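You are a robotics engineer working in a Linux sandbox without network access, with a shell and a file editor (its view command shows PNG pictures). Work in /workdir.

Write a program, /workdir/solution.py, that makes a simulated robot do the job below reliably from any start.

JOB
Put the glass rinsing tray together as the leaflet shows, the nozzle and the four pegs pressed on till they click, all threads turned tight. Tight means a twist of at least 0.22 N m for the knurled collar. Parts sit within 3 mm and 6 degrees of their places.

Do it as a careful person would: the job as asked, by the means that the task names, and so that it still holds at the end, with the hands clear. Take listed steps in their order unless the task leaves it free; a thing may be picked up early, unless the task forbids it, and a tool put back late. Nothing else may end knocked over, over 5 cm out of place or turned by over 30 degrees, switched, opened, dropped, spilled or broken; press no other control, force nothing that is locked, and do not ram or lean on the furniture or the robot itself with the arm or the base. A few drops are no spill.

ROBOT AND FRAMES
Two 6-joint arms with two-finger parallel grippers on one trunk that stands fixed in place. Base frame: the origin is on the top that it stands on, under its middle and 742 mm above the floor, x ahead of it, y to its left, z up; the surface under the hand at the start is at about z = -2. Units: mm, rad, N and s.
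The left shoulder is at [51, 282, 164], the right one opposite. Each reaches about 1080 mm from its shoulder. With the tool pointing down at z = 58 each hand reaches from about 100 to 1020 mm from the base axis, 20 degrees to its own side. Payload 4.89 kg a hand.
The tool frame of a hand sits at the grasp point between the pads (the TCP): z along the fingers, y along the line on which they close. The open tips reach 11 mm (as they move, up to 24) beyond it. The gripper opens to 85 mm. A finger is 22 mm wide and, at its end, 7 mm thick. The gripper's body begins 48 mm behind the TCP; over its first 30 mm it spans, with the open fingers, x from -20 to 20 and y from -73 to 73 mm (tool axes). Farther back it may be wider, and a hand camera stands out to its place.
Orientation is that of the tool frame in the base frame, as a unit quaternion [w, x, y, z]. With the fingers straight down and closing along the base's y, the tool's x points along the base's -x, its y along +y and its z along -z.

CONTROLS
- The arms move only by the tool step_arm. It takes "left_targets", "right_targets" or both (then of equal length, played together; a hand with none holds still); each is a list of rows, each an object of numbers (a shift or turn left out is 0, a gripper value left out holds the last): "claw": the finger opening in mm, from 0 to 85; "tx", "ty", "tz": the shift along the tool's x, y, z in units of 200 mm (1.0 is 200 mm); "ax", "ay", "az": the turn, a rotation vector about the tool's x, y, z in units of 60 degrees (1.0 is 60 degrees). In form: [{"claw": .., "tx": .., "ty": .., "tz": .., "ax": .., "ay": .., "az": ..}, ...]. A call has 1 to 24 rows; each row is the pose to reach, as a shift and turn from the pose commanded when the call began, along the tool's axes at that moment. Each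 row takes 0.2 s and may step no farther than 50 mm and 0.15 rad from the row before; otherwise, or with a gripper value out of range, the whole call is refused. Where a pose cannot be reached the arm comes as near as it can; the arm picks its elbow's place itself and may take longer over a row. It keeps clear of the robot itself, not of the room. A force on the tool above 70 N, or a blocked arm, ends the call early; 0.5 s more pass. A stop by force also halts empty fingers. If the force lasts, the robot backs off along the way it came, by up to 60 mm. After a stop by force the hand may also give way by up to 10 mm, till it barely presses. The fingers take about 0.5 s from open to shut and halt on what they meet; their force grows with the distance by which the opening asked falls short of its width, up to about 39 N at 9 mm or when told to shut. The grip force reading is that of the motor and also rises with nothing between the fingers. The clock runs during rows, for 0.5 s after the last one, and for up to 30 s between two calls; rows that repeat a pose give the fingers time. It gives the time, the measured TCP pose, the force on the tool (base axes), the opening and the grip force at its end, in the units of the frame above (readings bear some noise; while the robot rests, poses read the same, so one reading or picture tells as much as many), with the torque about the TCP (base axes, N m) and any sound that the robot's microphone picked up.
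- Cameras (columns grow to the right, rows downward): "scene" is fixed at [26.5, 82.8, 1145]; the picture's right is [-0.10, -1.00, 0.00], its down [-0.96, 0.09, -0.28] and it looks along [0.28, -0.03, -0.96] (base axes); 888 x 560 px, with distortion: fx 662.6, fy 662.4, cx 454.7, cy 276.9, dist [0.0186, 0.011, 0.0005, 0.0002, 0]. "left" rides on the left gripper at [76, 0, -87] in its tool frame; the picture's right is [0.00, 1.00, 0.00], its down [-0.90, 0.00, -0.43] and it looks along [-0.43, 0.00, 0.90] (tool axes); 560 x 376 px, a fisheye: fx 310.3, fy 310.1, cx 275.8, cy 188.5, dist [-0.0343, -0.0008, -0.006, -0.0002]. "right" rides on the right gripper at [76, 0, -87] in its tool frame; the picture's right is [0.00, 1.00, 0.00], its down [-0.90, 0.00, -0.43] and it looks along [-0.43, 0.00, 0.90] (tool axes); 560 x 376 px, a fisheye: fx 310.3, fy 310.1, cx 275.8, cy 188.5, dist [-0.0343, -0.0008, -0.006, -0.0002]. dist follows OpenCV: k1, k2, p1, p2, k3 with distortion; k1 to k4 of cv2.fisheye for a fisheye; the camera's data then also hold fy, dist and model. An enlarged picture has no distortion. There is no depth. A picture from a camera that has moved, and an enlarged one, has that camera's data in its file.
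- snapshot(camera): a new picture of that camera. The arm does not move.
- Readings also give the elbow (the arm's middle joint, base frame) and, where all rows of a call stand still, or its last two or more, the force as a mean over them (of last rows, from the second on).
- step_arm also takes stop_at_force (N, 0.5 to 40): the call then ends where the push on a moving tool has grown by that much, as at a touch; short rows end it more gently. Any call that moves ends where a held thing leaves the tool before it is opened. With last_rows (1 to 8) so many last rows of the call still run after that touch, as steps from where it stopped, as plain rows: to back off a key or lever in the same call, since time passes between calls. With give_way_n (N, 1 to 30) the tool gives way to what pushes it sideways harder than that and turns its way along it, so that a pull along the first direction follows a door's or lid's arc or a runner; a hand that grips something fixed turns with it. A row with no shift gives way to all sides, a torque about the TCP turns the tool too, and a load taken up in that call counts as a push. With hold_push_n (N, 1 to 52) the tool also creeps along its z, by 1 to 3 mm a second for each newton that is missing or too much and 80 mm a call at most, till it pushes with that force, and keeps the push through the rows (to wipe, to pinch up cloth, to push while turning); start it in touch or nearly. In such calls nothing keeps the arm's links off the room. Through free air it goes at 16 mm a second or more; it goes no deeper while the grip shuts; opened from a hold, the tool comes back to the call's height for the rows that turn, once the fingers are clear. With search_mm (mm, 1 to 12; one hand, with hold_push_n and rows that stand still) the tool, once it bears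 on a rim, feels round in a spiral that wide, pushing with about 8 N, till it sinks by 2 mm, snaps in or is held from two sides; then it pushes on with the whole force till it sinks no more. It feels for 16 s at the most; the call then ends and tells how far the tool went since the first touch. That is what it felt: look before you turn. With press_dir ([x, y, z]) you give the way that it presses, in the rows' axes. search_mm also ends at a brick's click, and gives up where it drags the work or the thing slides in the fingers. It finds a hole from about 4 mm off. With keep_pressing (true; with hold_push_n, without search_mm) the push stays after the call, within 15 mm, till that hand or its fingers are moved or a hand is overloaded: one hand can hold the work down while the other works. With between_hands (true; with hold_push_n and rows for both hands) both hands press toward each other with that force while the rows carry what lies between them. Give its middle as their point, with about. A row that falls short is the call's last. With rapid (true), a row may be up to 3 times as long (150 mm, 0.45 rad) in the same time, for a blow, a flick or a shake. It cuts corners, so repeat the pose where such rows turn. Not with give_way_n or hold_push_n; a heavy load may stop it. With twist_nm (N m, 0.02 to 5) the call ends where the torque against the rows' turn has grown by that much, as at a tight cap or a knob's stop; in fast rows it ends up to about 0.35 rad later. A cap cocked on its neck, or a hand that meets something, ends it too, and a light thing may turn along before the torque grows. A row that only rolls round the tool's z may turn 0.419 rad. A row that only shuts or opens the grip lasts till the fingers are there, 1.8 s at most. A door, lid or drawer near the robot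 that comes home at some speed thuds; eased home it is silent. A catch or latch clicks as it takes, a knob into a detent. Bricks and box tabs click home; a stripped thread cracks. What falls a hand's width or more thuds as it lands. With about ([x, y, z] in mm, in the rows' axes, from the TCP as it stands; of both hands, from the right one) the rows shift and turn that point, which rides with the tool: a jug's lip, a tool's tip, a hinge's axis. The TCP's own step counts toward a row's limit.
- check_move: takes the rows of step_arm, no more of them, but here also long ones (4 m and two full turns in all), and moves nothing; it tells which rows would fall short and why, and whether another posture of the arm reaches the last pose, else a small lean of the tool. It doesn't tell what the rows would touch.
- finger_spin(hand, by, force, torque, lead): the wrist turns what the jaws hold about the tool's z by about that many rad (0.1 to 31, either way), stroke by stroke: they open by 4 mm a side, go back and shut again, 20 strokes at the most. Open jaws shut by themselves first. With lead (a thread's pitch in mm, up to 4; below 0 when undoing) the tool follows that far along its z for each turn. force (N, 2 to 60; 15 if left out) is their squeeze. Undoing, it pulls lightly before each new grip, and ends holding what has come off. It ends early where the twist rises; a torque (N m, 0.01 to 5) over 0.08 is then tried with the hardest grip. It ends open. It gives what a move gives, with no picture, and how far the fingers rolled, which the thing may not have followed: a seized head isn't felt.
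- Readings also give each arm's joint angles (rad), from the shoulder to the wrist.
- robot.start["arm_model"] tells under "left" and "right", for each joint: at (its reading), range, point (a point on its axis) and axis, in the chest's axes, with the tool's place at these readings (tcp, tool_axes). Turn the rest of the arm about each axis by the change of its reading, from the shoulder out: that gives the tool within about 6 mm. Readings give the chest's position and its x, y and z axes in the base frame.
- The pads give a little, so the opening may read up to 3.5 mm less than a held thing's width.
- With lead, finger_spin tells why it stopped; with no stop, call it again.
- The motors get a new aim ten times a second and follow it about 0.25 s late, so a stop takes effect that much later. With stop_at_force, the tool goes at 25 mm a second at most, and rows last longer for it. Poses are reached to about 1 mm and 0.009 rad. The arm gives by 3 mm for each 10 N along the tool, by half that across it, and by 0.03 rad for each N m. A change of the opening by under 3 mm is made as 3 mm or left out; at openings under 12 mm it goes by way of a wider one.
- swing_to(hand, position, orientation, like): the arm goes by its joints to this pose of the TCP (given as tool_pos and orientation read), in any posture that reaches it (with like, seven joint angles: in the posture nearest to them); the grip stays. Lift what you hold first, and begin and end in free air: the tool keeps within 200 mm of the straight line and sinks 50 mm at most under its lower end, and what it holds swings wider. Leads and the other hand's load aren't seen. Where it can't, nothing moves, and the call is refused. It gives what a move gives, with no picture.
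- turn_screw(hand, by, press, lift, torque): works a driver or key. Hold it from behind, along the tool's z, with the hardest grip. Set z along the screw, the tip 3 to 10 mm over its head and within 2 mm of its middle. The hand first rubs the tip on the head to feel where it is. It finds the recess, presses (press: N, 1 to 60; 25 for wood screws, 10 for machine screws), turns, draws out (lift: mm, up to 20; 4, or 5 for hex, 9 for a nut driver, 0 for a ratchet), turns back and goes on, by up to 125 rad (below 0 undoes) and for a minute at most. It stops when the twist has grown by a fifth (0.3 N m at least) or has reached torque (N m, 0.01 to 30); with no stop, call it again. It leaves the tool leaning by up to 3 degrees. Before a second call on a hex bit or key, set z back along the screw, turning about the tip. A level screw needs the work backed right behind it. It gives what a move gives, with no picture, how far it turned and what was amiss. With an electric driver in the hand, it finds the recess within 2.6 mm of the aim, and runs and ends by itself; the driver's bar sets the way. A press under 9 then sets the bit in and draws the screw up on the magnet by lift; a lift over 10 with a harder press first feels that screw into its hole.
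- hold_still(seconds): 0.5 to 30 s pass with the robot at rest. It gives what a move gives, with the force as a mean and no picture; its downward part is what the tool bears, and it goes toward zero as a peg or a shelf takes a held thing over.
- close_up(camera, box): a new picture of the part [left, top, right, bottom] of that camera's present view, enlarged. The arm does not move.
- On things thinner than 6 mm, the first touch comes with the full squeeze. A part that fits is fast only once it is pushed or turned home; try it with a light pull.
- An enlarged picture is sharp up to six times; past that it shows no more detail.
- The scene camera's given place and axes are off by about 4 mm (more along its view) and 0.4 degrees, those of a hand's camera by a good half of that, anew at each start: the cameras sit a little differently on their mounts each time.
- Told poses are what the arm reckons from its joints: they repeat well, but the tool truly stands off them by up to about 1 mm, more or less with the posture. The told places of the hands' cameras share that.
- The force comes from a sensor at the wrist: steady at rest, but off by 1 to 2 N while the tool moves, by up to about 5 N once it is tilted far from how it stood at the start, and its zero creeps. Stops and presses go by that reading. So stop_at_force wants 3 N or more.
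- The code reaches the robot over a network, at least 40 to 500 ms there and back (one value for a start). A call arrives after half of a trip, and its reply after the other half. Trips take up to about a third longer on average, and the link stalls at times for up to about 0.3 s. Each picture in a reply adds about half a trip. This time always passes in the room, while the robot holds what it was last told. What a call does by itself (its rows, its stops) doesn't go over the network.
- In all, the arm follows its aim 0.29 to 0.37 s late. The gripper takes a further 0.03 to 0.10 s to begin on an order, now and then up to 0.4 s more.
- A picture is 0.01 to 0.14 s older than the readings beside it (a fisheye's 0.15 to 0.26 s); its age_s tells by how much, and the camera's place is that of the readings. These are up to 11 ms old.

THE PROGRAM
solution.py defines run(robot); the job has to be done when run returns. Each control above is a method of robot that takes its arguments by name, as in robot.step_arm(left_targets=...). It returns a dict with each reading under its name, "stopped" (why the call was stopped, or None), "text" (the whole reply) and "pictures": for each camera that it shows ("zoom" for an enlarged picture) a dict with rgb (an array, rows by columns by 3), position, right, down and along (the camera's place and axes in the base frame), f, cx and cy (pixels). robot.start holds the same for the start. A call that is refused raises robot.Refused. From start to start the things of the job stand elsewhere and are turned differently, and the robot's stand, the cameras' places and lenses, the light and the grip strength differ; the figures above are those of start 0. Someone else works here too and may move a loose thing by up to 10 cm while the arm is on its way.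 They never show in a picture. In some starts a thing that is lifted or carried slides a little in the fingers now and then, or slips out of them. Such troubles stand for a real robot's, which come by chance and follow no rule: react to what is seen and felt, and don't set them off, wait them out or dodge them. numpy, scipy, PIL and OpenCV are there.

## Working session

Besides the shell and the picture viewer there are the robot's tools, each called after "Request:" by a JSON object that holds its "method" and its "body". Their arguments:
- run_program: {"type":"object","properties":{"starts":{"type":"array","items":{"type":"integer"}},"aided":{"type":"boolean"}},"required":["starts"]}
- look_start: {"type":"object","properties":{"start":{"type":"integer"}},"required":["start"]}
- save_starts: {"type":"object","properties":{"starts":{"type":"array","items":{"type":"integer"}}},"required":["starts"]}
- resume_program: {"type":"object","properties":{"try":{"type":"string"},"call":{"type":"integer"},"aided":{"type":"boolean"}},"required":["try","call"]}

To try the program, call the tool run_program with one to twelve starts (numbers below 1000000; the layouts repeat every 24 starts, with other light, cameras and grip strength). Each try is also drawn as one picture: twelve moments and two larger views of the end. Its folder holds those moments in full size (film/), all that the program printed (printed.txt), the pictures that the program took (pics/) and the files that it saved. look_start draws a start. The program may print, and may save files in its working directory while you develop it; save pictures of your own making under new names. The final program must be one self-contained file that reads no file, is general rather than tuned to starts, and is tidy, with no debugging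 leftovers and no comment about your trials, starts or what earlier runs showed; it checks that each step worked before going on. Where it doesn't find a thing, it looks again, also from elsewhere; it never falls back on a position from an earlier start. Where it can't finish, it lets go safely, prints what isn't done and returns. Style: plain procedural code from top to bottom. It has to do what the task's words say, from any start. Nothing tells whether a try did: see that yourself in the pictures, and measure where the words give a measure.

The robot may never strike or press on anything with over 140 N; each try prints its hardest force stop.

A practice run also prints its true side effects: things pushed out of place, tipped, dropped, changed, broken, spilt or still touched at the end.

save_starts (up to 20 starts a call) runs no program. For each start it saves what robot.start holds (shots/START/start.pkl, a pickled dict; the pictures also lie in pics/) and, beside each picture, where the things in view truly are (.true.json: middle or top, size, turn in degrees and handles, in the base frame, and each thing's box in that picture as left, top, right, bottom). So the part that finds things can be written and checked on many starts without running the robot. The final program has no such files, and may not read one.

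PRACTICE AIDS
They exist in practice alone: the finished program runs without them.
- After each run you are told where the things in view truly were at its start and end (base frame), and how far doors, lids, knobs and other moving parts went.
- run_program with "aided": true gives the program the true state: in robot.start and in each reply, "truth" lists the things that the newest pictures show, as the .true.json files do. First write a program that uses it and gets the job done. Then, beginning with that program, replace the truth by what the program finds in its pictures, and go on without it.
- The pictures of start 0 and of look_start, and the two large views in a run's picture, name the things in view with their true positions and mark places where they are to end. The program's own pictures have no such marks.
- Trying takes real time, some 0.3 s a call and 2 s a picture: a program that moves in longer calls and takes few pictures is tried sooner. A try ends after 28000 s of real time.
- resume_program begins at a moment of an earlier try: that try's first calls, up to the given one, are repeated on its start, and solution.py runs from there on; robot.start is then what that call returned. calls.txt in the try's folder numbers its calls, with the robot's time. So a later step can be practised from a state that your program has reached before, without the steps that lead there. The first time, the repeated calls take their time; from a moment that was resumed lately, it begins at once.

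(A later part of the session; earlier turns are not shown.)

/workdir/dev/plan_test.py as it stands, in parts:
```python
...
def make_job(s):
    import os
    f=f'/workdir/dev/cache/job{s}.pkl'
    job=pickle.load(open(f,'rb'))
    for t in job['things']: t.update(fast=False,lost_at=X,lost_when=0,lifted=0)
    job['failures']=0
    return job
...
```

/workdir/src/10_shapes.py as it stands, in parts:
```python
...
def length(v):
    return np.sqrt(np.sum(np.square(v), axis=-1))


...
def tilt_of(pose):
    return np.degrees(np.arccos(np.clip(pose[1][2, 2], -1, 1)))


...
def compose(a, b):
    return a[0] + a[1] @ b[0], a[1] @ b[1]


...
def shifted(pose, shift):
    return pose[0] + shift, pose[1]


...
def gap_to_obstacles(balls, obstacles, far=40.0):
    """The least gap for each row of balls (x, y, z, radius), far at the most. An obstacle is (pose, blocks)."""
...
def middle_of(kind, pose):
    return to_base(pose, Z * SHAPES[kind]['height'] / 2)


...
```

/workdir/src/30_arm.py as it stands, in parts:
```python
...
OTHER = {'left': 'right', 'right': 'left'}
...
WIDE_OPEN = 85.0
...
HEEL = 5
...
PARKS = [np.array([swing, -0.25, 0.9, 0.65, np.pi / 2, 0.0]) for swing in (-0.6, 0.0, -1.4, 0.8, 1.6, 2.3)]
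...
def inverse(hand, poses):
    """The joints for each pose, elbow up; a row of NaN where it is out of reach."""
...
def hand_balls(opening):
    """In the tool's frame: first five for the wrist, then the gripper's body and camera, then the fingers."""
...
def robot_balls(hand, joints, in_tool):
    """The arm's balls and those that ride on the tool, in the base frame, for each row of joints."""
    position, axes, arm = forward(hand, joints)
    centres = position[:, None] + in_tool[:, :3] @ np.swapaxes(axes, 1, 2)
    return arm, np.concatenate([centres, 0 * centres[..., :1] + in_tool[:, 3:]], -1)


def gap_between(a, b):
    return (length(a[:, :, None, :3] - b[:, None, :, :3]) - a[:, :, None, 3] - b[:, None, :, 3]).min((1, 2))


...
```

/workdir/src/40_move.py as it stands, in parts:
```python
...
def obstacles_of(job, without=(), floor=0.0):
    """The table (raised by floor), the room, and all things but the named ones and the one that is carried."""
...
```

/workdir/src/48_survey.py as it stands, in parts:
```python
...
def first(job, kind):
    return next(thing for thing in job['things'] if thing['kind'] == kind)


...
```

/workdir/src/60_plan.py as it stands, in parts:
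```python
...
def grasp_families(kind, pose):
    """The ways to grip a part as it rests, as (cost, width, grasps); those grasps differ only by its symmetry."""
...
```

```bash
cd /workdir && cat src/70_handle.py src/80_setup.py; echo ------; cat dev/why.py; echo ------; cat dev/plan_test.py
```

```text
# ---------------------------------------------------------------- taking a part and setting it down

SQUEEZE, SOFT_SQUEEZE = 12.0, 4.0


def spread_of(thing, shift):
    """How unsure a resting thing's pose is, if it may be off by about this shift."""
    spin = 0.6 * shift / SHAPES[thing['kind']]['size']
    turnable = thing['kind'] in ('pan', 'holder', 'grid') or not is_upright(thing['pose'])
    return shift, shift, 0.5 * (thing['kind'] == 'pan'), 0, 0, turnable * spin


def stand_of(job, thing):
    return first(job, 'holder') if thing['base'] == 'holder' else thing


def check_from_above(job, hand, thing, variety=0.0):
    """Tells whether a thing is still where it was. If not, it counts as missing; the pan is found again at once."""
    middle = middle_of(thing['kind'], thing['pose'])
    views = look_from_above(job, hand, middle, 130, variety)
    if not views or confirm(job, views, thing, spread_of(thing, 3)):
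        return True
    if thing['kind'] != 'pan':
        lose(job, thing, middle)
        return False
    views = look_from_above(job, hand, middle, 170, 6) or views
    if not confirm(job, views, thing, spread_of(thing, 45), spread_of(thing, 4)):
        raise RuntimeError('the pan is not where it was')
    return False


def held_pose(job, thing):
    return compose(tool_pose(job, thing['hand']), thing['hold'])


def is_gripping(job, hand):
    return job['now'][hand + '_finger_force'] > 1 and opening_of(job, hand) > 2


def check_grip(job, thing):
    hand, kind = thing['hand'], thing['kind']
    if not is_gripping(job, hand) or kind != 'seal' and abs(opening_of(job, hand) - thing['width']) > 2.8:
        raise RuntimeError('the %s has slipped' % kind)


def take(job, plan):
    """Goes to the part, aims by a last close look, grips it and lifts it."""
    hand, thing, width = plan['hand'], plan['thing'], plan['width']
    kind, stand = thing['kind'], stand_of(job, thing)
    set_opening(job, hand, plan['opening'])
    travel_to(job, hand, backed_off(compose(thing['pose'], plan['grasp']), APPROACH))
    view = look(job, hand, middle_of(kind, thing['pose']), SHAPES[kind]['size'] + 30)
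    if not confirm(job, [view], stand, spread_of(stand, 2), least=0.35 if job['failures'] > 1 else LIKE_ENOUGH):
        raise RuntimeError('the %s is no longer where it was' % kind)
    goal = compose(thing['pose'], plan['grasp'])
    move(job, hand, backed_off(goal, APPROACH - 10))
    if not move(job, hand, goal, step=5, stop_at_force=8) and length(tool_pose(job, hand)[0] - goal[0]) > 2.5:
        raise RuntimeError('the fingers met something on their way to the %s' % kind)
    set_opening(job, hand, max(width - (SOFT_SQUEEZE if kind == 'seal' else SQUEEZE), 0))
    position, axes = compose(invert(tool_pose(job, hand)), thing['pose'])
    thing.update(hand=hand, width=width, hold=(position * [1, 0, 1], axes))
    arm_drop(job, thing)  #D
    move(job, hand, shifted(tool_pose(job, hand), 50 * Z), step=12)
    check_grip(job, thing)


def measure_hold(job, thing):
    """Looks how the part sits in the fingers, and notes it if it has slid."""
    kind, tool = thing['kind'], tool_pose(job, thing['hand'])
    view = look(job, thing['hand'], middle_of(kind, held_pose(job, thing)), SHAPES[kind]['size'] + 25)
    pads = upright(*tool[0], heading(tool[1][:, 1]) - np.pi / 2)
    back = invert(pads)
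    view.update(pose=compose(back, view['pose']),
                screens=[(compose(back, pose), blocks) for pose, blocks in view['screens']])
    pose = compose(back, held_pose(job, thing))
    best = fit([view], kind, pose, (0.3, 0.3, 0.1, 0.005, 0.005, 0.003))[1]
    log_error(job, 'held', kind, held_pose(job, thing), best)  #D
    for across, down, spin in ((0.2, 4, 0.02), (3, 5, 0.1)):
        slid, share = fit([view], kind, pose, (across, 0.3, down, 0.005, spin, 0.005))
        if share > max(best + 0.12, 0.45):
            best, thing['hold'] = share, compose(invert(tool), compose(pads, slid))
            log_error(job, 'slid', kind, held_pose(job, thing), share, slid[0] - pose[0], np.degrees(turn_of(slid[1] @ pose[1].T)))  #D
    if best < 0.36 and job['failures'] < 3:
        raise RuntimeError('the %s has slid too far in the fingers' % kind)


def lower(job, thing, place, rise):
    """Lowers the carried part toward the place, from that far above it, until it bears."""
    hand, goal = thing['hand'], compose(place, invert(thing['hold']))
    move(job, hand, shifted(goal, Z * (rise + 12)))
    follow(job, hand, [shifted(goal, Z * up) for up in np.arange(rise + 10, -8, -2.0)], stop_at_force=5)


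def let_go(job, thing):
    hand = thing['hand']
    thing.update(pose=held_pose(job, thing), hand=None)
    set_opening(job, hand, released(thing['width']))
    move(job, hand, shifted(tool_pose(job, hand), Z * RISE), step=15)


def put_down(job, thing, place):
    """Lays the carried part on the table under the place; it may settle or roll, so it has to be found anew."""
    goal = tool_at(place, invert(thing['hold']))
    travel_to(job, thing['hand'], shifted(goal, 45 * Z))
    lower(job, thing, shifted(compose(goal, thing['hold']), -LOFT * Z), 35)
    set_opening(job, thing['hand'], min(thing['width'] + 2, WIDE_OPEN))
    call(job, 'hold_still', seconds=1.5)
    let_go(job, thing)
    lose(job, thing, middle_of(thing['kind'], place))


def lay_aside(job, thing):
    hand, grasp = thing['hand'], invert(thing['hold'])
    for tilt in sorted(TILTS[thing['kind']], key=lambda tilt: abs(tilt - tilt_of(thing['pose']))):
        places = handy_places(job, thing, tilt) + [shifted(thing['pose'], LOFT * Z)]
        goals, other = [tool_at(place, grasp) for place in places], joints_of(job, OTHER[hand])
        costs = effort(job, hand, goals, released(thing['width']), obstacles_of(job), other, RISE)
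        if np.isfinite(costs.min()):
            break
    ranks = np.arange(len(places)) / 40 + job['failures'] * RANDOM.random(len(places))
    put_down(job, thing, places[np.argmin(costs + ranks)])


# ---------------------------------------------------------------- building a part in

# The heights in the pan of a part's foot: where it meets its hole or pin, and between which it rests once it is on.
FITS = {'stem': (34, 9.5, 23), 'strainer': (18, 9.5, 15), 'seal': (85, 25, 70), 'collar': (85, 20, 33),
        'star': (85, 55.5, 62.5), 'nozzle': (85, 70, 83), 'grid': (55, 9.5, 15), 'peg': (55, 37, 48.3)}
# The hardest push, and how far the arm gives under it.
HARDEST_PUSH, GIVE = 52.0, 18.0
TIGHT = 0.33


def height_in_pan(job, point):
    return to_local(first(job, 'pan')['pose'], point)[2]


def aim_at_seat(job, hand, seat):
    """Corrects the pan's pose by a close look; tells whether the pan is there."""
    pan = first(job, 'pan')
    return confirm(job, [look(job, hand, to_base(pan['pose'], np.r_[seat[0][:2], 45]), 120)], pan, spread_of(pan, 1))


def hover(job, hand, seat, goal, rise):
    """Brings the tool that far over the goal, a pose in the pan's frame, and makes sure of the pan's place."""
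    pan = first(job, 'pan')
    travel_to(job, hand, shifted(compose(pan['pose'], goal), Z * rise))
    if not aim_at_seat(job, hand, seat):
        rest = joints_of(job, OTHER[hand])
        make_room(job, OTHER[hand])
        check_from_above(job, OTHER[hand], pan)
        make_room(job, hand, rest)
        travel_to(job, hand, shifted(compose(pan['pose'], goal), Z * rise))
        aim_at_seat(job, hand, seat)


def insert(job, thing, seat):
    """Sets the carried part on its seat, feeling for the way in if need be."""
    hand, kind, pan = thing['hand'], thing['kind'], first(job, 'pan')
    entry, lowest, highest = FITS[kind]
    rise = entry - seat[0][2]
    for _ in range(3):
        hover(job, hand, seat, compose(seat, invert(thing['hold'])), rise + 25)
        check_grip(job, thing)
        if kind != 'seal':
            measure_hold(job, thing)
        lower(job, thing, compose(pan['pose'], seat), rise)
        log('lowered', kind, to_local(pan['pose'], held_pose(job, thing)[0]))  #D
        if height_in_pan(job, held_pose(job, thing)[0]) > highest - 1.3:
            check_grip(job, thing)
            call(job, 'step_arm', **{hand + '_targets': [{}] * 5}, hold_push_n=10, search_mm=4,
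                 press_dir=(-tool_pose(job, hand)[1][2]).tolist())
            log('felt', kind, to_local(pan['pose'], held_pose(job, thing)[0]))  #D
        if lowest < height_in_pan(job, held_pose(job, thing)[0]) < highest:
            break
        move(job, hand, shifted(compose(compose(pan['pose'], seat), invert(thing['hold'])), Z * (rise + 25)), step=8)
    else:
        raise RuntimeError('the %s does not go on its seat' % kind)
    thing.update(base='pan', seat=seat)
    let_go(job, thing)
    set_pose(job, pan, pan['pose'])


def come_over(job, thing, tip, opening, sweep):
    """Brings an empty hand over a built-in part, where it can turn clockwise by as much of the sweep as may be.

    Gives the hand, its pose with the finger tips at that height in the pan, and the sweep that is free.
    """
    pan = first(job, 'pan')
    goals = [(np.r_[thing['seat'][0][:2], tip + tip_reach(opening)], hand_axes(-yaw, 0)) for yaw in YAWS]
    poses = [compose(pan['pose'], goal) for goal in goals]
    rise, obstacles, options = max(105 - tip, 30), obstacles_of(job, [thing, first(job, 'stem')]), []
    for hand in SIDE:
        joints = {up: inverse(hand, [shifted(pose, Z * up) for pose in poses]) for up in (-GIVE, 0, rise / 2, rise)}
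        ways = length(joints[0] - joints_of(job, hand)) + 2 * job['failures'] * RANDOM.random(len(poses))
        for rank, other in enumerate(parks_of(job, OTHER[hand])):
            room = [clearance(hand, joints[up], hand_balls(opening), obstacles if up >= 0 else [], other)
                    for up in joints]
            free = (np.min(room, 0) > 3) & can_swing(job, hand, joints[0])
            options += [(min(sweep, YAWS[np.roll(free, -i).argmin() - 1]), -ways[i] - 3 * rank, hand, i, other)
                        for i in np.flatnonzero(free)]
    if not options:
        raise RuntimeError('no hand can get over the %s' % thing['kind'])
    sweep, _, hand, i, other = max(options)
    make_room(job, hand, other)
    set_opening(job, hand, opening)
    hover(job, hand, thing['seat'], goals[i], rise)
    goal = compose(pan['pose'], goals[i])
    move(job, hand, shifted(goal, Z * (rise - 10)))
    return hand, goal, sweep


def lean_of(job, hand, thing):
    """How far aside the top of a part stands that sits loose on its pin; a strong lean has to be seen clearly."""
    kind, pose = thing['kind'], shifted(thing['pose'], 6 * Z)
    view = look(job, hand, middle_of(kind, pose), 60)
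    leaning, share = fit([view], kind, pose, (2, 2, 0.2, 0.06, 0.06, 0), screens_of(job, thing))
    log_error(job, 'leaning', kind, leaning, share)  #D
    top = Z * SHAPES[kind]['height']
    aside = (to_base(leaning, top) - to_base(pose, top)) * [1, 1, 0]
    return aside if share > 0.35 + min(length(aside) / 36, 0.33) else np.zeros(3)


def press_home(job, thing):
    """Presses a part down with the finger tips: the seal on both sides of the stem, the others on their tops.

    The push grows step by step, and each step takes back what the arm has given sideways, so the part goes on straight.
    """
    kind = thing['kind']
    top = thing['seat'][0][2] + SHAPES[kind]['height']
    hand, goal, _ = come_over(job, thing, top, 16.5 if kind == 'seal' else 0, 0)
    above, unloaded = tool_pose(job, hand), job['now'][hand + '_force'][2]
    aside = lean_of(job, hand, thing) if kind == 'peg' else np.zeros(3)
    move(job, hand, shifted(above, aside))
    if move(job, hand, shifted(goal, aside - 6 * Z), step=2.5, stop_at_force=4):
        lose(job, thing, goal[0])
        raise RuntimeError('the %s is not on its seat' % kind)
    for _ in range(30):
        short, force = tool_pose(job, hand)[0][2] - goal[0][2], job['now'][hand + '_force'][2] - unloaded
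        home = job['clicked'] or kind == 'seal' and short < 1.5
        if force > (22 if home else HARDEST_PUSH):
            break
        move(job, hand, shifted(goal, Z * (short - (2 if force < 30 else 1.2))))
    log('pressed', kind, force, tool_pose(job, hand)[0] - goal[0], job['clicked'], aside)  #D
    move(job, hand, shifted(above, 25 * Z), step=8)
    if short > (2.5 if home else 0.8):
        raise RuntimeError('the %s does not go home' % kind)


def twist(job, hand, angle, rows, **options):
    """Turns the hand about its fingers, clockwise above 0; tells whether something stopped it."""
    targets = [{'az': part * 3 / np.pi} for part in np.linspace(0, angle, rows + 1)[1:].tolist()]
    return bool(call(job, 'step_arm', **{hand + '_targets': targets}, **options)['stopped'])


def tighten(job, thing):
    """Screws the collar down stroke by stroke, bearing on it so that the pan stays put, until the twist is there."""
    width = GRIPS['collar'][0][0]
    hand, start, sweep = come_over(job, thing, 36, width + 14, 1.6)
    move(job, hand, start, step=5, stop_at_force=8)
    untwisted = job['now'][hand + '_torque'][2]
    for _ in range(int(45 / max(sweep, YAWS[1]))):
        set_opening(job, hand, width - SQUEEZE)
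        if twist(job, hand, sweep, 24, twist_nm=0.12):
            break
        set_opening(job, hand, width + 14)
        twist(job, hand, -sweep, 5)
        move(job, hand, start)
    log_state(job, 'snug')  #D
    for _ in range(15):
        twist(job, hand, 0.025, 3, hold_push_n=12)
        reached = job['now'][hand + '_torque'][2] - untwisted
        if reached > TIGHT:
            break
    log('tight', reached)  #D
    move(job, hand, shifted(tool_pose(job, hand), 3 * Z))
    set_opening(job, hand, width + 14)
    move(job, hand, shifted(tool_pose(job, hand), 75 * Z), step=15)
    if reached < TIGHT:
        raise RuntimeError('the collar did not get tight')


def straighten(job, nozzle):
    """The stem has play in its socket: stands it upright by closing the fingers on the nozzle from two sides."""
    width = GRIPS['nozzle'][0][0]
    hand, goal, sweep = come_over(job, nozzle, 77, width + 12, 1.6)
    if move(job, hand, goal, step=5, stop_at_force=8):
        for angle in (0, sweep):
            twist(job, hand, angle, 5)
            set_opening(job, hand, width - 2)
            set_opening(job, hand, width + 12)
    move(job, hand, shifted(tool_pose(job, hand), 75 * Z), step=15)


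def new_job(robot):
    things = [dict(kind=kind, pose=None, hand=None, hold=None, width=None, base=None, seat=None, fast=False,
                   lost_at=350 * X, lost_when=0.0, lifted=0) for kind in KINDS]
    unknown_room = [wall_at(620, 0, 0.14), wall_at(620, 0, -0.14),
                    (upright(890, 0, 0), np.array([block(0, 0, 0, 275, 500, 460)]))]
    job = dict(robot=robot, now=robot.start, things=things, known=False, clicked=False, failures=0,
               table=-5.0, table_spread=3.0, table_corners=None, room=unknown_room,
               lenses=robot.start['pictures'], camera_error={hand: np.zeros(6) for hand in SIDE})
    first(job, 'stem').update(base='holder', seat=IN_HOLDER)
    return job


def get_to_know(job):
    """Finds the room and all things, and calibrates both hand cameras."""
    for hand in SIDE:
        pose = tool_pose(job, hand)
        move(job, hand, shifted(pose, Z * max(340 - pose[0][2], 1)))
    views = survey(job, 0)
    job['table_tint'] = {hand: table_tint([view for view in views if view['hand'] == hand]) for hand in SIDE}
    measure_room(job, views)
    for thing in job['things']:
        set_pose(job, thing, None)
    adopt(job, scan(job, views, False))
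    if first(job, 'pan')['pose'] is None:
        raise RuntimeError('the pan was not found')
    job.update(table=np.mean([calibrate(job, hand) for hand in ('right', 'left')]), table_spread=0.0)
    for view in views:
        view['pose'] = corrected(view['told'], job['camera_error'][view['hand']])
    for thing in job['things'][1:]:
        set_pose(job, thing, None)
    adopt(job, scan(job, views, False))
    job['known'] = True
    log_state(job, 'known')  #D
------
__name__='x'
exec(open('/workdir/dev/plan_test.py').read())
np.set_printoptions(suppress=True,precision=2,linewidth=200)
def why(job,t,hand,pose,oj,op):
    J=inverse(hand,[pose])
    if np.isnan(J[0,0]): return 'nan'
    arm,tool=robot_balls(hand,J,hand_balls(op));al=np.concatenate([arm+[0,0,0,8],tool],1)[0]
    def pair(a,b):
        d=length(a[:,None,:3]-b[None,:,:3])-a[:,None,3]-b[None,:,3]
        i,j=np.unravel_index(d.argmin(),d.shape);return d.min(),i,j
    ob=obstacles_of(job,[t]);g=[gap_to_obstacles(al[None,5:],[o])[0] for o in ob]
    own=pair(al[18:],arm[0,:9]);ot=pair(al[5:],np.concatenate(robot_balls(OTHER[hand],oj,hand_balls(85)),1)[0]);fo=pair(tool[0,4:],arm[0,13:20])
    return min([(round(min(g)),'obs',int(np.argmin(g))),(round(own[0]-19),'own',int(own[1]+18),int(own[2])),(round(ot[0]-19),'oth',int(ot[1]+5),int(ot[2])),(round(fo[0]-5),'fore')])
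------
exec(open('/workdir/dev/load.py').read())
exec(open('/workdir/src/90_run.py').read())
import time
from multiprocessing import Pool
cv2.setNumThreads(1)
def make_job(s):
    import os
    f=f'/workdir/dev/cache/job{s}.pkl'
    job=pickle.load(open(f,'rb'))
    for t in job['things']: t.update(fast=False,lost_at=X,lost_when=0,lifted=0)
    job['failures']=0
    return job
def lose(*a): pass
def joints_of(job,h): return job.get('q'+h,PARKS[0])
def d(pl): return '%s%.0f/%.0f/%.0f'%(pl['hand'][0],[tuple(q) for q in PARKS].index(tuple(pl['other'])),np.degrees(np.arctan2(pl['grasp'][1][2,0],-pl['grasp'][1][2,2])),pl['cost'])+'*'*int(pl['width']!=GRIPS[pl['thing']['kind']][0][0])
def pp(h,a,b,*sc): return plan_path(h,a,b,12,sc) or plan_path(h,a,b,3,sc)
def paths(job,pl):
    h,t=pl['hand'],pl['thing'];w=pl['width'];g=compose(t['pose'],pl['grasp'])
    J=inverse(h,[backed_off(g,APPROACH),shifted(g,50*Z),shifted(tool_at(pl['place'],pl['grasp']),Z*(50 if pl['seat'] is None else FITS[t['kind']][0]+25-pl['seat'][0][2]))])
    o='';a,b=joints_of(job,h),joints_of(job,OTHER[h]);job['q'+h]=J[2];job['q'+OTHER[h]]=pl['other'];job['q'+h]=parks_of(job,h)[0];job['q'+OTHER[h]]=parks_of(job,OTHER[h])[0]
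    if pp(OTHER[h],b,pl['other'],hand_balls(85),obstacles_of(job,floor=40),a) is None:o+='!P'
    if pp(h,a,J[0],hand_balls(pl['opening']),obstacles_of(job,floor=40),pl['other']) is None:o+='!A'
    if pp(h,J[1],J[2],np.vstack([hand_balls(w),load_balls(t['kind'],invert(pl['grasp']))]),obstacles_of(job,[t],floor=40),pl['other']) is None:o+='!B'
    return o
def one(s):
    job=make_job(s);t0=time.time()
    out='%d'%(s%24)
    steps=list(STEPS)
    while steps:
        globals()["steps_left"]=lambda j:steps;st=next_step(job);steps.remove(st);k,*spot=st
        try:
            for i in range(3):
                pl=plan_step(job,k,spot);t=pl['thing'];p=paths(job,pl)
                if pl['seat'] is not None: break
                out+=' [%s%s]'%(d(pl),p);t['pose']=shifted(pl['place'],-LOFT*Z)
            if pl['cost']>5.5 or p or i: out+=' %s:'%k[:3]+d(pl)+p
        except RuntimeError:
            t=next(t for t in job['things'] if t['kind']==k and t['base']!='pan');out+=' %s:NONE%s'%(k,np.round(middle_of(k,t['pose'])[:2]))
        t.update(base='pan',seat=upright(*spot));set_pose(job,first(job,'pan'),first(job,'pan')['pose'])
    return out+' %.0fs'%(time.time()-t0)
if __name__=='__main__':
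    for r in Pool(2).map(one,[int(a)%24+24 for a in sys.argv[1:]] or range(24,48)): print(r)
```

```bash
cd /workdir && cat dev/load.py; ls dev/cache | head -60; cat > /tmp/a.py <<'E'
__name__='x'
exec(open('/workdir/dev/plan_test.py').read())
np.set_printoptions(suppress=True,precision=2,linewidth=200)
job=make_job(32)
print(job['table'],job['table_corners'],[ (p[0],b) for p,b in job['room']])
for t in job['things']: print(t['kind'],t['pose'][0],middle_of(t['kind'],t['pose']),tilt_of(t['pose']))
E
python3 /tmp/a.py; ls runs | awk -F'start' '{if ($2%24==8) print}' | while read r; do echo "== $r"; cat runs/$r/printed.txt | tail -5; done; grep -n "" runs/033_start176/calls.txt | sed -n '1,5p;300,330p' | cut -c1-220
```

```text
import glob,sys,pickle,json
sys.path.insert(0,'/workdir/dev')
for _f in sorted(glob.glob('/workdir/src/[0-8]*.py')):
    exec(compile(open(_f).read(),_f,'exec'))
def draw(view,sc=1,g=0.6):
    im=(255*(view['rgb'][:,:,::-1]/255.)**g).astype(np.uint8)
    im=cv2.resize(im,None,fx=sc,fy=sc,interpolation=cv2.INTER_CUBIC)
    if 'last' in view:
        px,n,o,f,_=view['last']
        for p,a,b in zip(px,o,f):
            cv2.circle(im,tuple((((p+.5)*sc-.5)*16).astype(int).tolist()),20,(0,255,0) if b and abs(a)<1 else ((0,255,255) if b else (255,0,255)),-1,cv2.LINE_AA,4)
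    return im
def tile(ims,cols):
    h=max(i.shape[0] for i in ims); w=max(i.shape[1] for i in ims)
    M=np.zeros((-(-len(ims)//cols)*h,cols*w,3),np.uint8)
    for k,i in enumerate(ims):
        r,c=divmod(k,cols); M[r*h:r*h+i.shape[0],c*w:c*w+i.shape[1]]=i
    return M
class Lazy(dict):
    def __missing__(s,k):
        r=s['rgb'];s.update(field=edge_field(r),smooth=cv2.GaussianBlur(r.astype(np.float32),(0,0),0.8),tints=tints(r))
        return dict.__getitem__(s,k) if k in s else {}[k]
def views(run):
    out=[];f=open(run+'/views.pkl','rb')
    while True:
        try:v=pickle.load(f)
        except EOFError:break
        v['rgb']=cv2.imdecode(v['rgb'],1);out.append(dict(v,layers={}))
    return out
def log(*a): 
    if VERBOSE: print(' '.join(_fmt(x) for x in a))
VERBOSE=False
NAMES={'rinser pan':'pan','drain strainer':'strainer','valve stem':'stem','red seal':'seal','black rinser star':'star','drip grid':'grid','knurled collar':'collar','spray nozzle':'nozzle','blue glass peg':'peg','stem holder':'holder','leaflet':'leaflet'}
def truths(V):
    out={}
    for v in V:
        for t in v['truth'] or []:
            out[(t['name'],tuple(np.round(np.array(t['centre'])/6)))]=t
    res=[]
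    for t in out.values():
        if not any(r['name']==t['name'] and length(np.array(r['centre'])-t['centre'])<8 for r in res): res.append(t)
    return res
def survey_run(s): return glob.glob(f'/workdir/runs/00[89]_start{s}')[0]
def true_pose(t,flip=False):
    k=NAMES[t['name']]
    if k=='peg':
        a=np.radians(t['yaw']+(90 if flip else -90));R=turn(Z*a)@turn(Y*np.radians(t['tilt']))
        return np.array(t['centre'])-35.5*R[:,2],R
    return upright(*t['centre'][:2],t['foot_top_z'][0],np.radians(t['yaw']))
job24.pkl
job25.pkl
job26.pkl
job27.pkl
job28.pkl
job29.pkl
job30.pkl
job31.pkl
job32.pkl
job33.pkl
job34.pkl
job35.pkl
job36.pkl
job37.pkl
job38.pkl
job39.pkl
job40.pkl
job41.pkl
job42.pkl
job43.pkl
job44.pkl
job45.pkl
job46.pkl
job47.pkl
-2.0 [[[ 784.  416.]]

 [[ 768.  436.]]

 [[ 756.  448.]]

 [[ 548.  488.]]

 [[ 396.  500.]]

 [[ 176.  500.]]

 [[ -24.  296.]]

 [[ -28.  272.]]

 [[ -32.  236.]]

 [[ -76. -248.]]

 [[-100. -580.]]

 [[-100. -596.]]

 [[ -72. -660.]]

 [[ -44. -664.]]

 [[ 184. -688.]]

 [[ 536. -720.]]

 [[ 644. -728.]]

 [[ 680. -728.]]

 [[ 684. -692.]]

 [[ 692. -612.]]

 [[ 784.  392.]]] [(array([752.72,   0.  ,   0.  ]), array([[ 500.,    0.,  950.,  500., 3000., 1050.,    0.]])), (array([512., -88.,  -2.]), array([[  0., 158., -82., 214., 162.,  88.,   0.]]))]
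pan [281.28 -67.6   -2.  ] [281.28 -67.6   25.5 ] 0.0
holder [ 292.37 -476.79   -2.  ] [ 292.37 -476.79    9.  ] 0.0
stem [ 292.37 -476.79    4.  ] [ 292.37 -476.79   40.5 ] 0.0
strainer [579.48 213.22  -2.  ] [579.48 213.22   8.5 ] 0.0
seal [ 397.72 -546.62   -2.  ] [ 397.72 -546.62    2.15] 0.0
collar [ 167.17 -538.36   -2.  ] [ 167.17 -538.36   10.5 ] 0.0
star [ 241.87 -371.71   -2.  ] [ 241.87 -371.71    5.  ] 0.0
nozzle [437.2  209.63  -2.  ] [437.2  209.63   8.5 ] 0.0
grid [355.59  97.26  -2.  ] [355.59  97.26  21.  ] 0.0
grid [235.8  255.13  -2.  ] [235.8  255.13  21.  ] 0.0
peg [ 295.6  -282.36   10.76] [ 266.89 -261.65    8.1 ] 94.3
peg [ 154.49 -229.9    10.76] [ 176.02 -201.8     8.1 ] 94.3
peg [ 272.02 -537.96   10.76] [ 256.95 -569.99    8.1 ] 94.3
peg [ 441.82 -327.1    10.76] [ 407.43 -335.5     8.1 ] 94.30000000000001
== 008_start32
== 023_start80
== 024_start80
The tray is put together.
== 031_start152
At the peg: no hand can bring the peg
At the peg: no hand can bring the peg
At the peg: no hand can bring the peg
At the peg: no hand can bring the peg
Not done: peg
== 033_start176
At the collar: no hand can bring the collar
At the collar: no hand can bring the collar
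At the collar: no hand can bring the collar
At the collar: no hand can bring the collar
Not done: collar, star, nozzle, grid, grid, peg, peg, peg, peg
1:1 1.3 s step_arm
2:2 2.5 s step_arm
3:3 5.5 s step_arm
4:4 10.2 s step_arm
5:5 11.4 s hold_still
300:300 537.8 s close_up
301:301 540.9 s step_arm
302:302 542.1 s hold_still
303:303 542.3 s close_up
304:304 544.3 s step_arm
305:305 546.2 s step_arm
306:306 547.4 s hold_still
307:307 547.6 s close_up
308:308 548.8 s step_arm
309:309 551.4 s step_arm
310:310 553.0 s step_arm
311:311 555.0 s step_arm
312:312 558.1 s step_arm
313:313 559.2 s step_arm
314:314 564.0 s step_arm
315:315 565.8 s step_arm
316:316 567.2 s step_arm
317:317 569.4 s hold_still
318:318 571.0 s step_arm
319:319 573.2 s step_arm
320:320 578.0 s step_arm
321:321 579.5 s step_arm
322:322 580.9 s step_arm
323:323 584.0 s step_arm
324:324 585.2 s hold_still
325:325 585.5 s close_up
326:326 597.3 s step_arm
327:327 600.1 s step_arm
328:328 601.4 s hold_still
329:329 601.6 s close_up
330:330 606.6 s step_arm
```

```bash
cd /workdir && sed -n 1,200p solution.py
```

```text
"""Assembles the glass rinsing tray: stem, strainer, seal, collar, star, nozzle, two grids, four pegs.

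Lengths are in mm. A pose is a pair (position, axes); a thing's origin is the middle of its foot, z along its axis.
"""
from itertools import combinations, product

import cv2
import numpy as np
from scipy.optimize import least_squares
from scipy.sparse.csgraph import dijkstra
from scipy.spatial.transform import Rotation

X, Y, Z = np.eye(3)
RANDOM = np.random.default_rng(0)


# ---------------------------------------------------------------- geometry


def turn(vector):
    return Rotation.from_rotvec(vector).as_matrix()


def turn_of(axes):
    return Rotation.from_matrix(axes).as_rotvec()


def length(v):
    return np.sqrt(np.sum(np.square(v), axis=-1))


def unit(v):
    return v / np.maximum(length(v), 1e-9)[..., None]


def heading(v):
    return np.arctan2(v[1], v[0])


def upright(x, y, z, yaw=0.0):
    return np.array([x, y, z], float), turn(Z * yaw)


def tilt_of(pose):
    return np.degrees(np.arccos(np.clip(pose[1][2, 2], -1, 1)))


def is_upright(pose):
    return tilt_of(pose) < 40


def compose(a, b):
    return a[0] + a[1] @ b[0], a[1] @ b[1]


def invert(a):
    return -a[1].T @ a[0], a[1].T


def shifted(pose, shift):
    return pose[0] + shift, pose[1]


def to_base(pose, points):
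    return points @ pose[1].T + pose[0]


def to_local(pose, points):
    return (points - pose[0]) @ pose[1]


# ---------------------------------------------------------------- shapes of the things


def block(x, y, z0, z1, half_x=0.0, half_y=0.0, radius=0.0):
    """An upright box whose outline is widened by radius; with no halves it is a cylinder."""
    return [x, y, (z0 + z1) / 2, half_x, half_y, (z1 - z0) / 2, radius]


def block_distance(points, blocks):
    """Signed distance of each point from the nearest of the blocks."""
    d = np.abs(points[..., None, :] - blocks[:, :3]) - blocks[:, 3:6]
    dx, dy, dz = d[..., 0], d[..., 1], d[..., 2]
    flat = np.hypot(np.maximum(dx, 0), np.maximum(dy, 0)) + np.minimum(np.maximum(dx, dy), 0) - blocks[:, 6]
    return (np.hypot(np.maximum(flat, 0), np.maximum(dz, 0)) + np.minimum(np.maximum(flat, dz), 0)).min(-1)


def gap_to_obstacles(balls, obstacles, far=40.0):
    """The least gap for each row of balls (x, y, z, radius), far at the most. An obstacle is (pose, blocks)."""
    gaps = np.full(balls.shape[:2], float(far))
    for pose, blocks in obstacles:
        local = to_local(pose, balls[..., :3])
        extent = blocks[:, 3:6] + blocks[:, 6:] * [1, 1, 0]
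        outside = np.maximum((blocks[:, :3] - extent).min(0) - local, local - (blocks[:, :3] + extent).max(0))
        near = outside.max(-1) - balls[..., 3] < far
        if near.any():
            gaps[near] = np.minimum(gaps[near], block_distance(local[near], blocks) - balls[near][:, 3])
    return gaps.min(1)


def ring(z, radius, x=0.0, y=0.0, count=36):
    """Points of a level circle, each with its tangent."""
    a = np.linspace(0, 2 * np.pi, count, endpoint=False)
    return np.stack([x + radius * np.cos(a), y + radius * np.sin(a), z + 0 * a, -np.sin(a), np.cos(a), 0 * a], 1)


def line(a, b, count):
    a, b = np.array(a, float), np.array(b, float)
    return np.hstack([np.linspace(a, b, count), np.tile(unit(b - a), (count, 1))])


def rectangle(z, half_x, half_y, corner, count):
    x, y = half_x - corner, half_y - corner
    return np.vstack([line((-x, s * half_y, z), (x, s * half_y, z), count) for s in (-1, 1)]
                     + [line((s * half_x, -y, z), (s * half_x, y, z), count) for s in (-1, 1)])


def flank(z0, r0, z1, r1, count, x=0.0, y=0.0):
    """Sections (x, y, z, radius, slope) of a turned surface, whose outline depends on the view."""
    return np.linspace([x, y, z0, r0, (r1 - r0) / (z1 - z0)], [x, y, z1, r1, (r1 - r0) / (z1 - z0)], count)


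def shape(blocks, edges, flanks=()):
    """Blocks stand for a thing's bulk, edges and flanks for its look."""
    corners = np.unique(np.vstack([ring(z + c * half_z, radius, x + a * half_x, y + b * half_y, 16)[:, :3]
                                   for x, y, z, half_x, half_y, half_z, radius in blocks
                                   for a, b, c in product((-1, 1), repeat=3)]), axis=0)
    height, radius = corners[:, 2].max(), length(corners[:, :2]).max()
    return dict(blocks=np.array(blocks, float), edges=np.vstack(edges), flanks=np.vstack([np.zeros((0, 5)), *flanks]),
                corners=corners, height=height, radius=radius, size=np.hypot(radius, height / 2))


BOSS_X, DRAIN_X, GRID_X, POST_Y = 96.0, -15.0, (-108.0, -15.0), 48.0
POSTS = [(x, y) for x in GRID_X for y in (-POST_Y, POST_Y)]
GRID_HOLES = [(11.0 * i, 11.0 * j) for i in (-3, -2, -1, 1, 2, 3) for j in range(-6, 7) if abs(i) > 1 or abs(j) < 4]

SHAPES = {
    'pan': shape(
        [block(0, 0, -12, 12, 160, 80), block(BOSS_X, 0, 0, 32, radius=15), block(DRAIN_X, 0, 0, 16, radius=20)]
        + [block(0, y, 0, 38, 160, 1.5) for y in (-78.5, 78.5)] + [block(x, 0, 0, 38, 1.5, 80) for x in (-158.5, 158.5)]
        + [block(x, y, 0, 55, radius=4) for x, y in POSTS],
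        [ring(34, 14.5, BOSS_X), ring(34, 8, BOSS_X), ring(18, 17, DRAIN_X, count=48), rectangle(38.3, 158, 78, 12, 20)]
        + [ring(55, 1.5, x, y, 12) for x, y in POSTS],
        [flank(42, 4, 50, 4, 5, x, y) for x, y in POSTS]),
    'stem': shape(
        [block(0, 0, 0, 48, radius=6), block(0, 0, 0, 73, radius=4)],
        [ring(73, 2, count=16), ring(49, 5, count=16), ring(48, 6, count=16), ring(0.4, 5.4, count=16)],
        [flank(3, 6, 47, 6, 18), flank(51, 4, 69, 4, 10)]),
    'holder': shape([block(0, 0, 0, 22, 25, 25)], [rectangle(22, 24.7, 24.7, 2, 12)]),
    'strainer': shape(
        [block(0, 0, 0, 8, radius=15), block(0, 0, 0, 21, radius=6)],
        [ring(8, 15, count=48), ring(8, 6, count=20), ring(20, 6, count=20), ring(21, 5, count=20)],
        [flank(10, 6, 19, 6, 5)]),
    'seal': shape(
        [block(0, 0, 0, 8.3, radius=13)],
        [ring(0.6, 13), ring(8.2, 13), ring(8, 6.7), ring(0.3, 6.7)], [flank(2, 13, 7, 13, 3)]),
    'collar': shape(
        [block(0, 0, 0, 19, radius=21), block(0, 0, 0, 25, radius=20)],
        [ring(25, 19.8, count=72), ring(25, 6.7), ring(19.2, 20.2, count=24), ring(0.4, 20.6, count=48),
         ring(0, 17.1, count=48)],
        [flank(3, 20.7, 17, 20.7, 4)]),
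    'star': shape(
        [block(0, 0, 0, 9, radius=48), block(0, 0, 0, 14, radius=12)],
        [ring(9, 47.3, count=48), ring(9, 41.7, count=48), ring(14, 11.4), ring(14, 4.4, count=24)]),
    'nozzle': shape(
        [block(0, 0, 0, 17, radius=9), block(0, 0, 0, 21, radius=6.5)],
        [ring(21, 6.5), ring(21, 0.7, count=6), ring(0.15, 8.8), ring(17, 9, count=16), ring(0, 5.7, count=28),
         ring(1.5, 4.35, count=28)],
        [flank(1, 9, 16, 9, 14), flank(17.6, 8.6, 20.4, 6.9, 5)]),
    'grid': shape(
        [block(0, 0, 0, 28, 44, 74), block(0, 0, 0, 46, 3, 18)],
        [rectangle(28, 44, 74, 3, 16), ring(28, 5, 0, -POST_Y, 24), ring(28, 5, 0, POST_Y, 24)]
        + [ring(28, 2.6, x, y, 6) for x, y in GRID_HOLES]),
    'peg': shape(
        [block(0, 0, 0, 17, radius=12), block(0, 0, 0, 42, radius=9.4), block(0, 0, 0, 65, radius=8),
         block(0, 0, 0, 71, radius=5.5)],
        [ring(0.6, 12), ring(16.4, 12), ring(69, 5.5, count=20)],
        [flank(2, 12, 15, 12, 8), flank(19, 10.4, 62, 7.9, 22), flank(65, 7.3, 68, 5.9, 3)]),
}


def middle_of(kind, pose):
    return to_base(pose, Z * SHAPES[kind]['height'] / 2)


def lowest_of(kind, up):
    """How far the thing's lowest point lies above its origin, given the way up in its own frame."""
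    return (SHAPES[kind]['corners'] @ up).min()


def resting(kind, x, y, z, yaw, tilt):
    """The pose of a thing that rests with its middle over the point, its axis tilted by so many degrees toward yaw."""
    axes = turn(Z * yaw) @ turn(Y * np.radians(tilt))
    return np.r_[(x, y) - axes[:2, 2] * SHAPES[kind]['height'] / 2, z - lowest_of(kind, axes[2])], axes


# ---------------------------------------------------------------- fitting shapes to pictures
# A view is an enlarged picture with its camera's pose; its axes are right, down and along.

def project(view, points):
```

```bash
cd /workdir && ls shots | tr '\n' ' '; ls shots/0 shots/0/pics 2>/dev/null; head -c 700 shots/0/pics/*scene*.true.json; nproc; free -g | head -2; df -h . | tail -1
cat > /tmp/a.py <<'E'
__name__='x'
exec(open('/workdir/dev/plan_test.py').read())
np.set_printoptions(suppress=True,precision=2,linewidth=200)
def shift_job(job,d):
    d=np.r_[d,0]
    for t in job['things']: t['pose']=shifted(t['pose'],d)
    job['room']=[(shifted(p,d),b) for p,b in job['room']]
    job['table_corners']=(job['table_corners']+d[:2]).astype(np.float32)
job=make_job(32); shift_job(job,[9.8,101.4])
t=first(job,'collar')
ob=obstacles_of(job,[t])
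def parts(hand,J,op,other):
    arm, tool = robot_balls(hand, J, hand_balls(op))
    whole = np.concatenate([arm[:, HEEL + 1:] + [0, 0, 0, 8], tool], 1)
    heel, up_to_elbow, forearm, from_wrist_on = arm[:, [HEEL]], arm[:, :10], arm[:, 16:23], whole[:, 15:]
    o=np.concatenate(robot_balls(OTHER[hand], other, hand_balls(WIDE_OPEN)), 1)
    return np.stack([gap_to_obstacles(whole, ob), 10 * gap_to_obstacles(heel, ob[1:]),gap_between(from_wrist_on, up_to_elbow) - 19, gap_between(tool[:, 5:], forearm) - 5,gap_between(whole, o[:, o[0, :, 3] > 7]) - 38],1),from_wrist_on,up_to_elbow
for cost,w,gs in grasp_families('collar',t['pose'])[::2]:
    for hand in ['right']:
        J=inverse(hand,[compose(t['pose'],g) for g in gs]); ok=~np.isnan(J[:,0])
        if not ok.any(): print(cost,hand,'none');continue
        P,a,b=parts(hand,J[ok],w+7,PARKS[0]);i=P.min(1).argmax()
        dd=length(a[i][:,None,:3]-b[i][None,:,:3])-a[i][:,None,3]-b[i][None,:,3]
        print(cost,hand,ok.sum(),P[i],J[ok][i],np.unravel_index(dd.argmin(),dd.shape))
E
python3 /tmp/a.py
```

```text
0 1 10 11 12 13 14 15 16 17 18 19 2 20 21 22 23 3 4 5 6 7 8 9 shots/0:
pics
start.pkl

shots/0/pics:
000_left.json
000_left.png
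000_left.true.json
000_right.json
000_right.png
000_right.true.json
000_scene.json
000_scene.png
000_scene.true.json
{"time_s": 0.0, "things": [{"name": "rinser pan", "centre": [234.0, 74.0, 25.0], "size": [320.0, 160.0, 55.0], "yaw": 100.0, "tilt": 0, "foot_top_z": [-2.0, 53.0], "box": [344, 273, 549, 412]}, {"name": "drain strainer", "centre": [445.0, 154.0, 8.0], "size": [30.0, 30.0, 21.0], "yaw": 168.0, "tilt": 0, "foot_top_z": [-2.0, 19.0], "box": [385, 225, 401, 242]}, {"name": "valve stem", "centre": [383.0, -284.0, 40.0], "size": [12.0, 12.0, 73.0], "yaw": -113.0, "tilt": 0, "foot_top_z": [4.0, 77.0], "box": [634, 228, 649, 244]}, {"name": "red seal", "centre": [390.0, 9.0, 2.0], "size": [26.0, 26.0, 9.0], "yaw": 113.0, "tilt": 0, "foot_top_z": [-2.0, 7.0], "box": [468, 248, 482, 262]}, {"name": "b2
               total        used        free      shared  buff/cache   available
Mem:               3           0           3           0           0           3
/dev/vda        252G   12G   70G  14% /
0 right none
1.5 right none
2.5 right none
3 right none
4 right none
4.5 right 9 [  9.3  400.     6.76  59.65 342.43] [-0.53 -0.08  2.62  1.82  1.93 -0.39] (np.int64(30), np.int64(1))
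```

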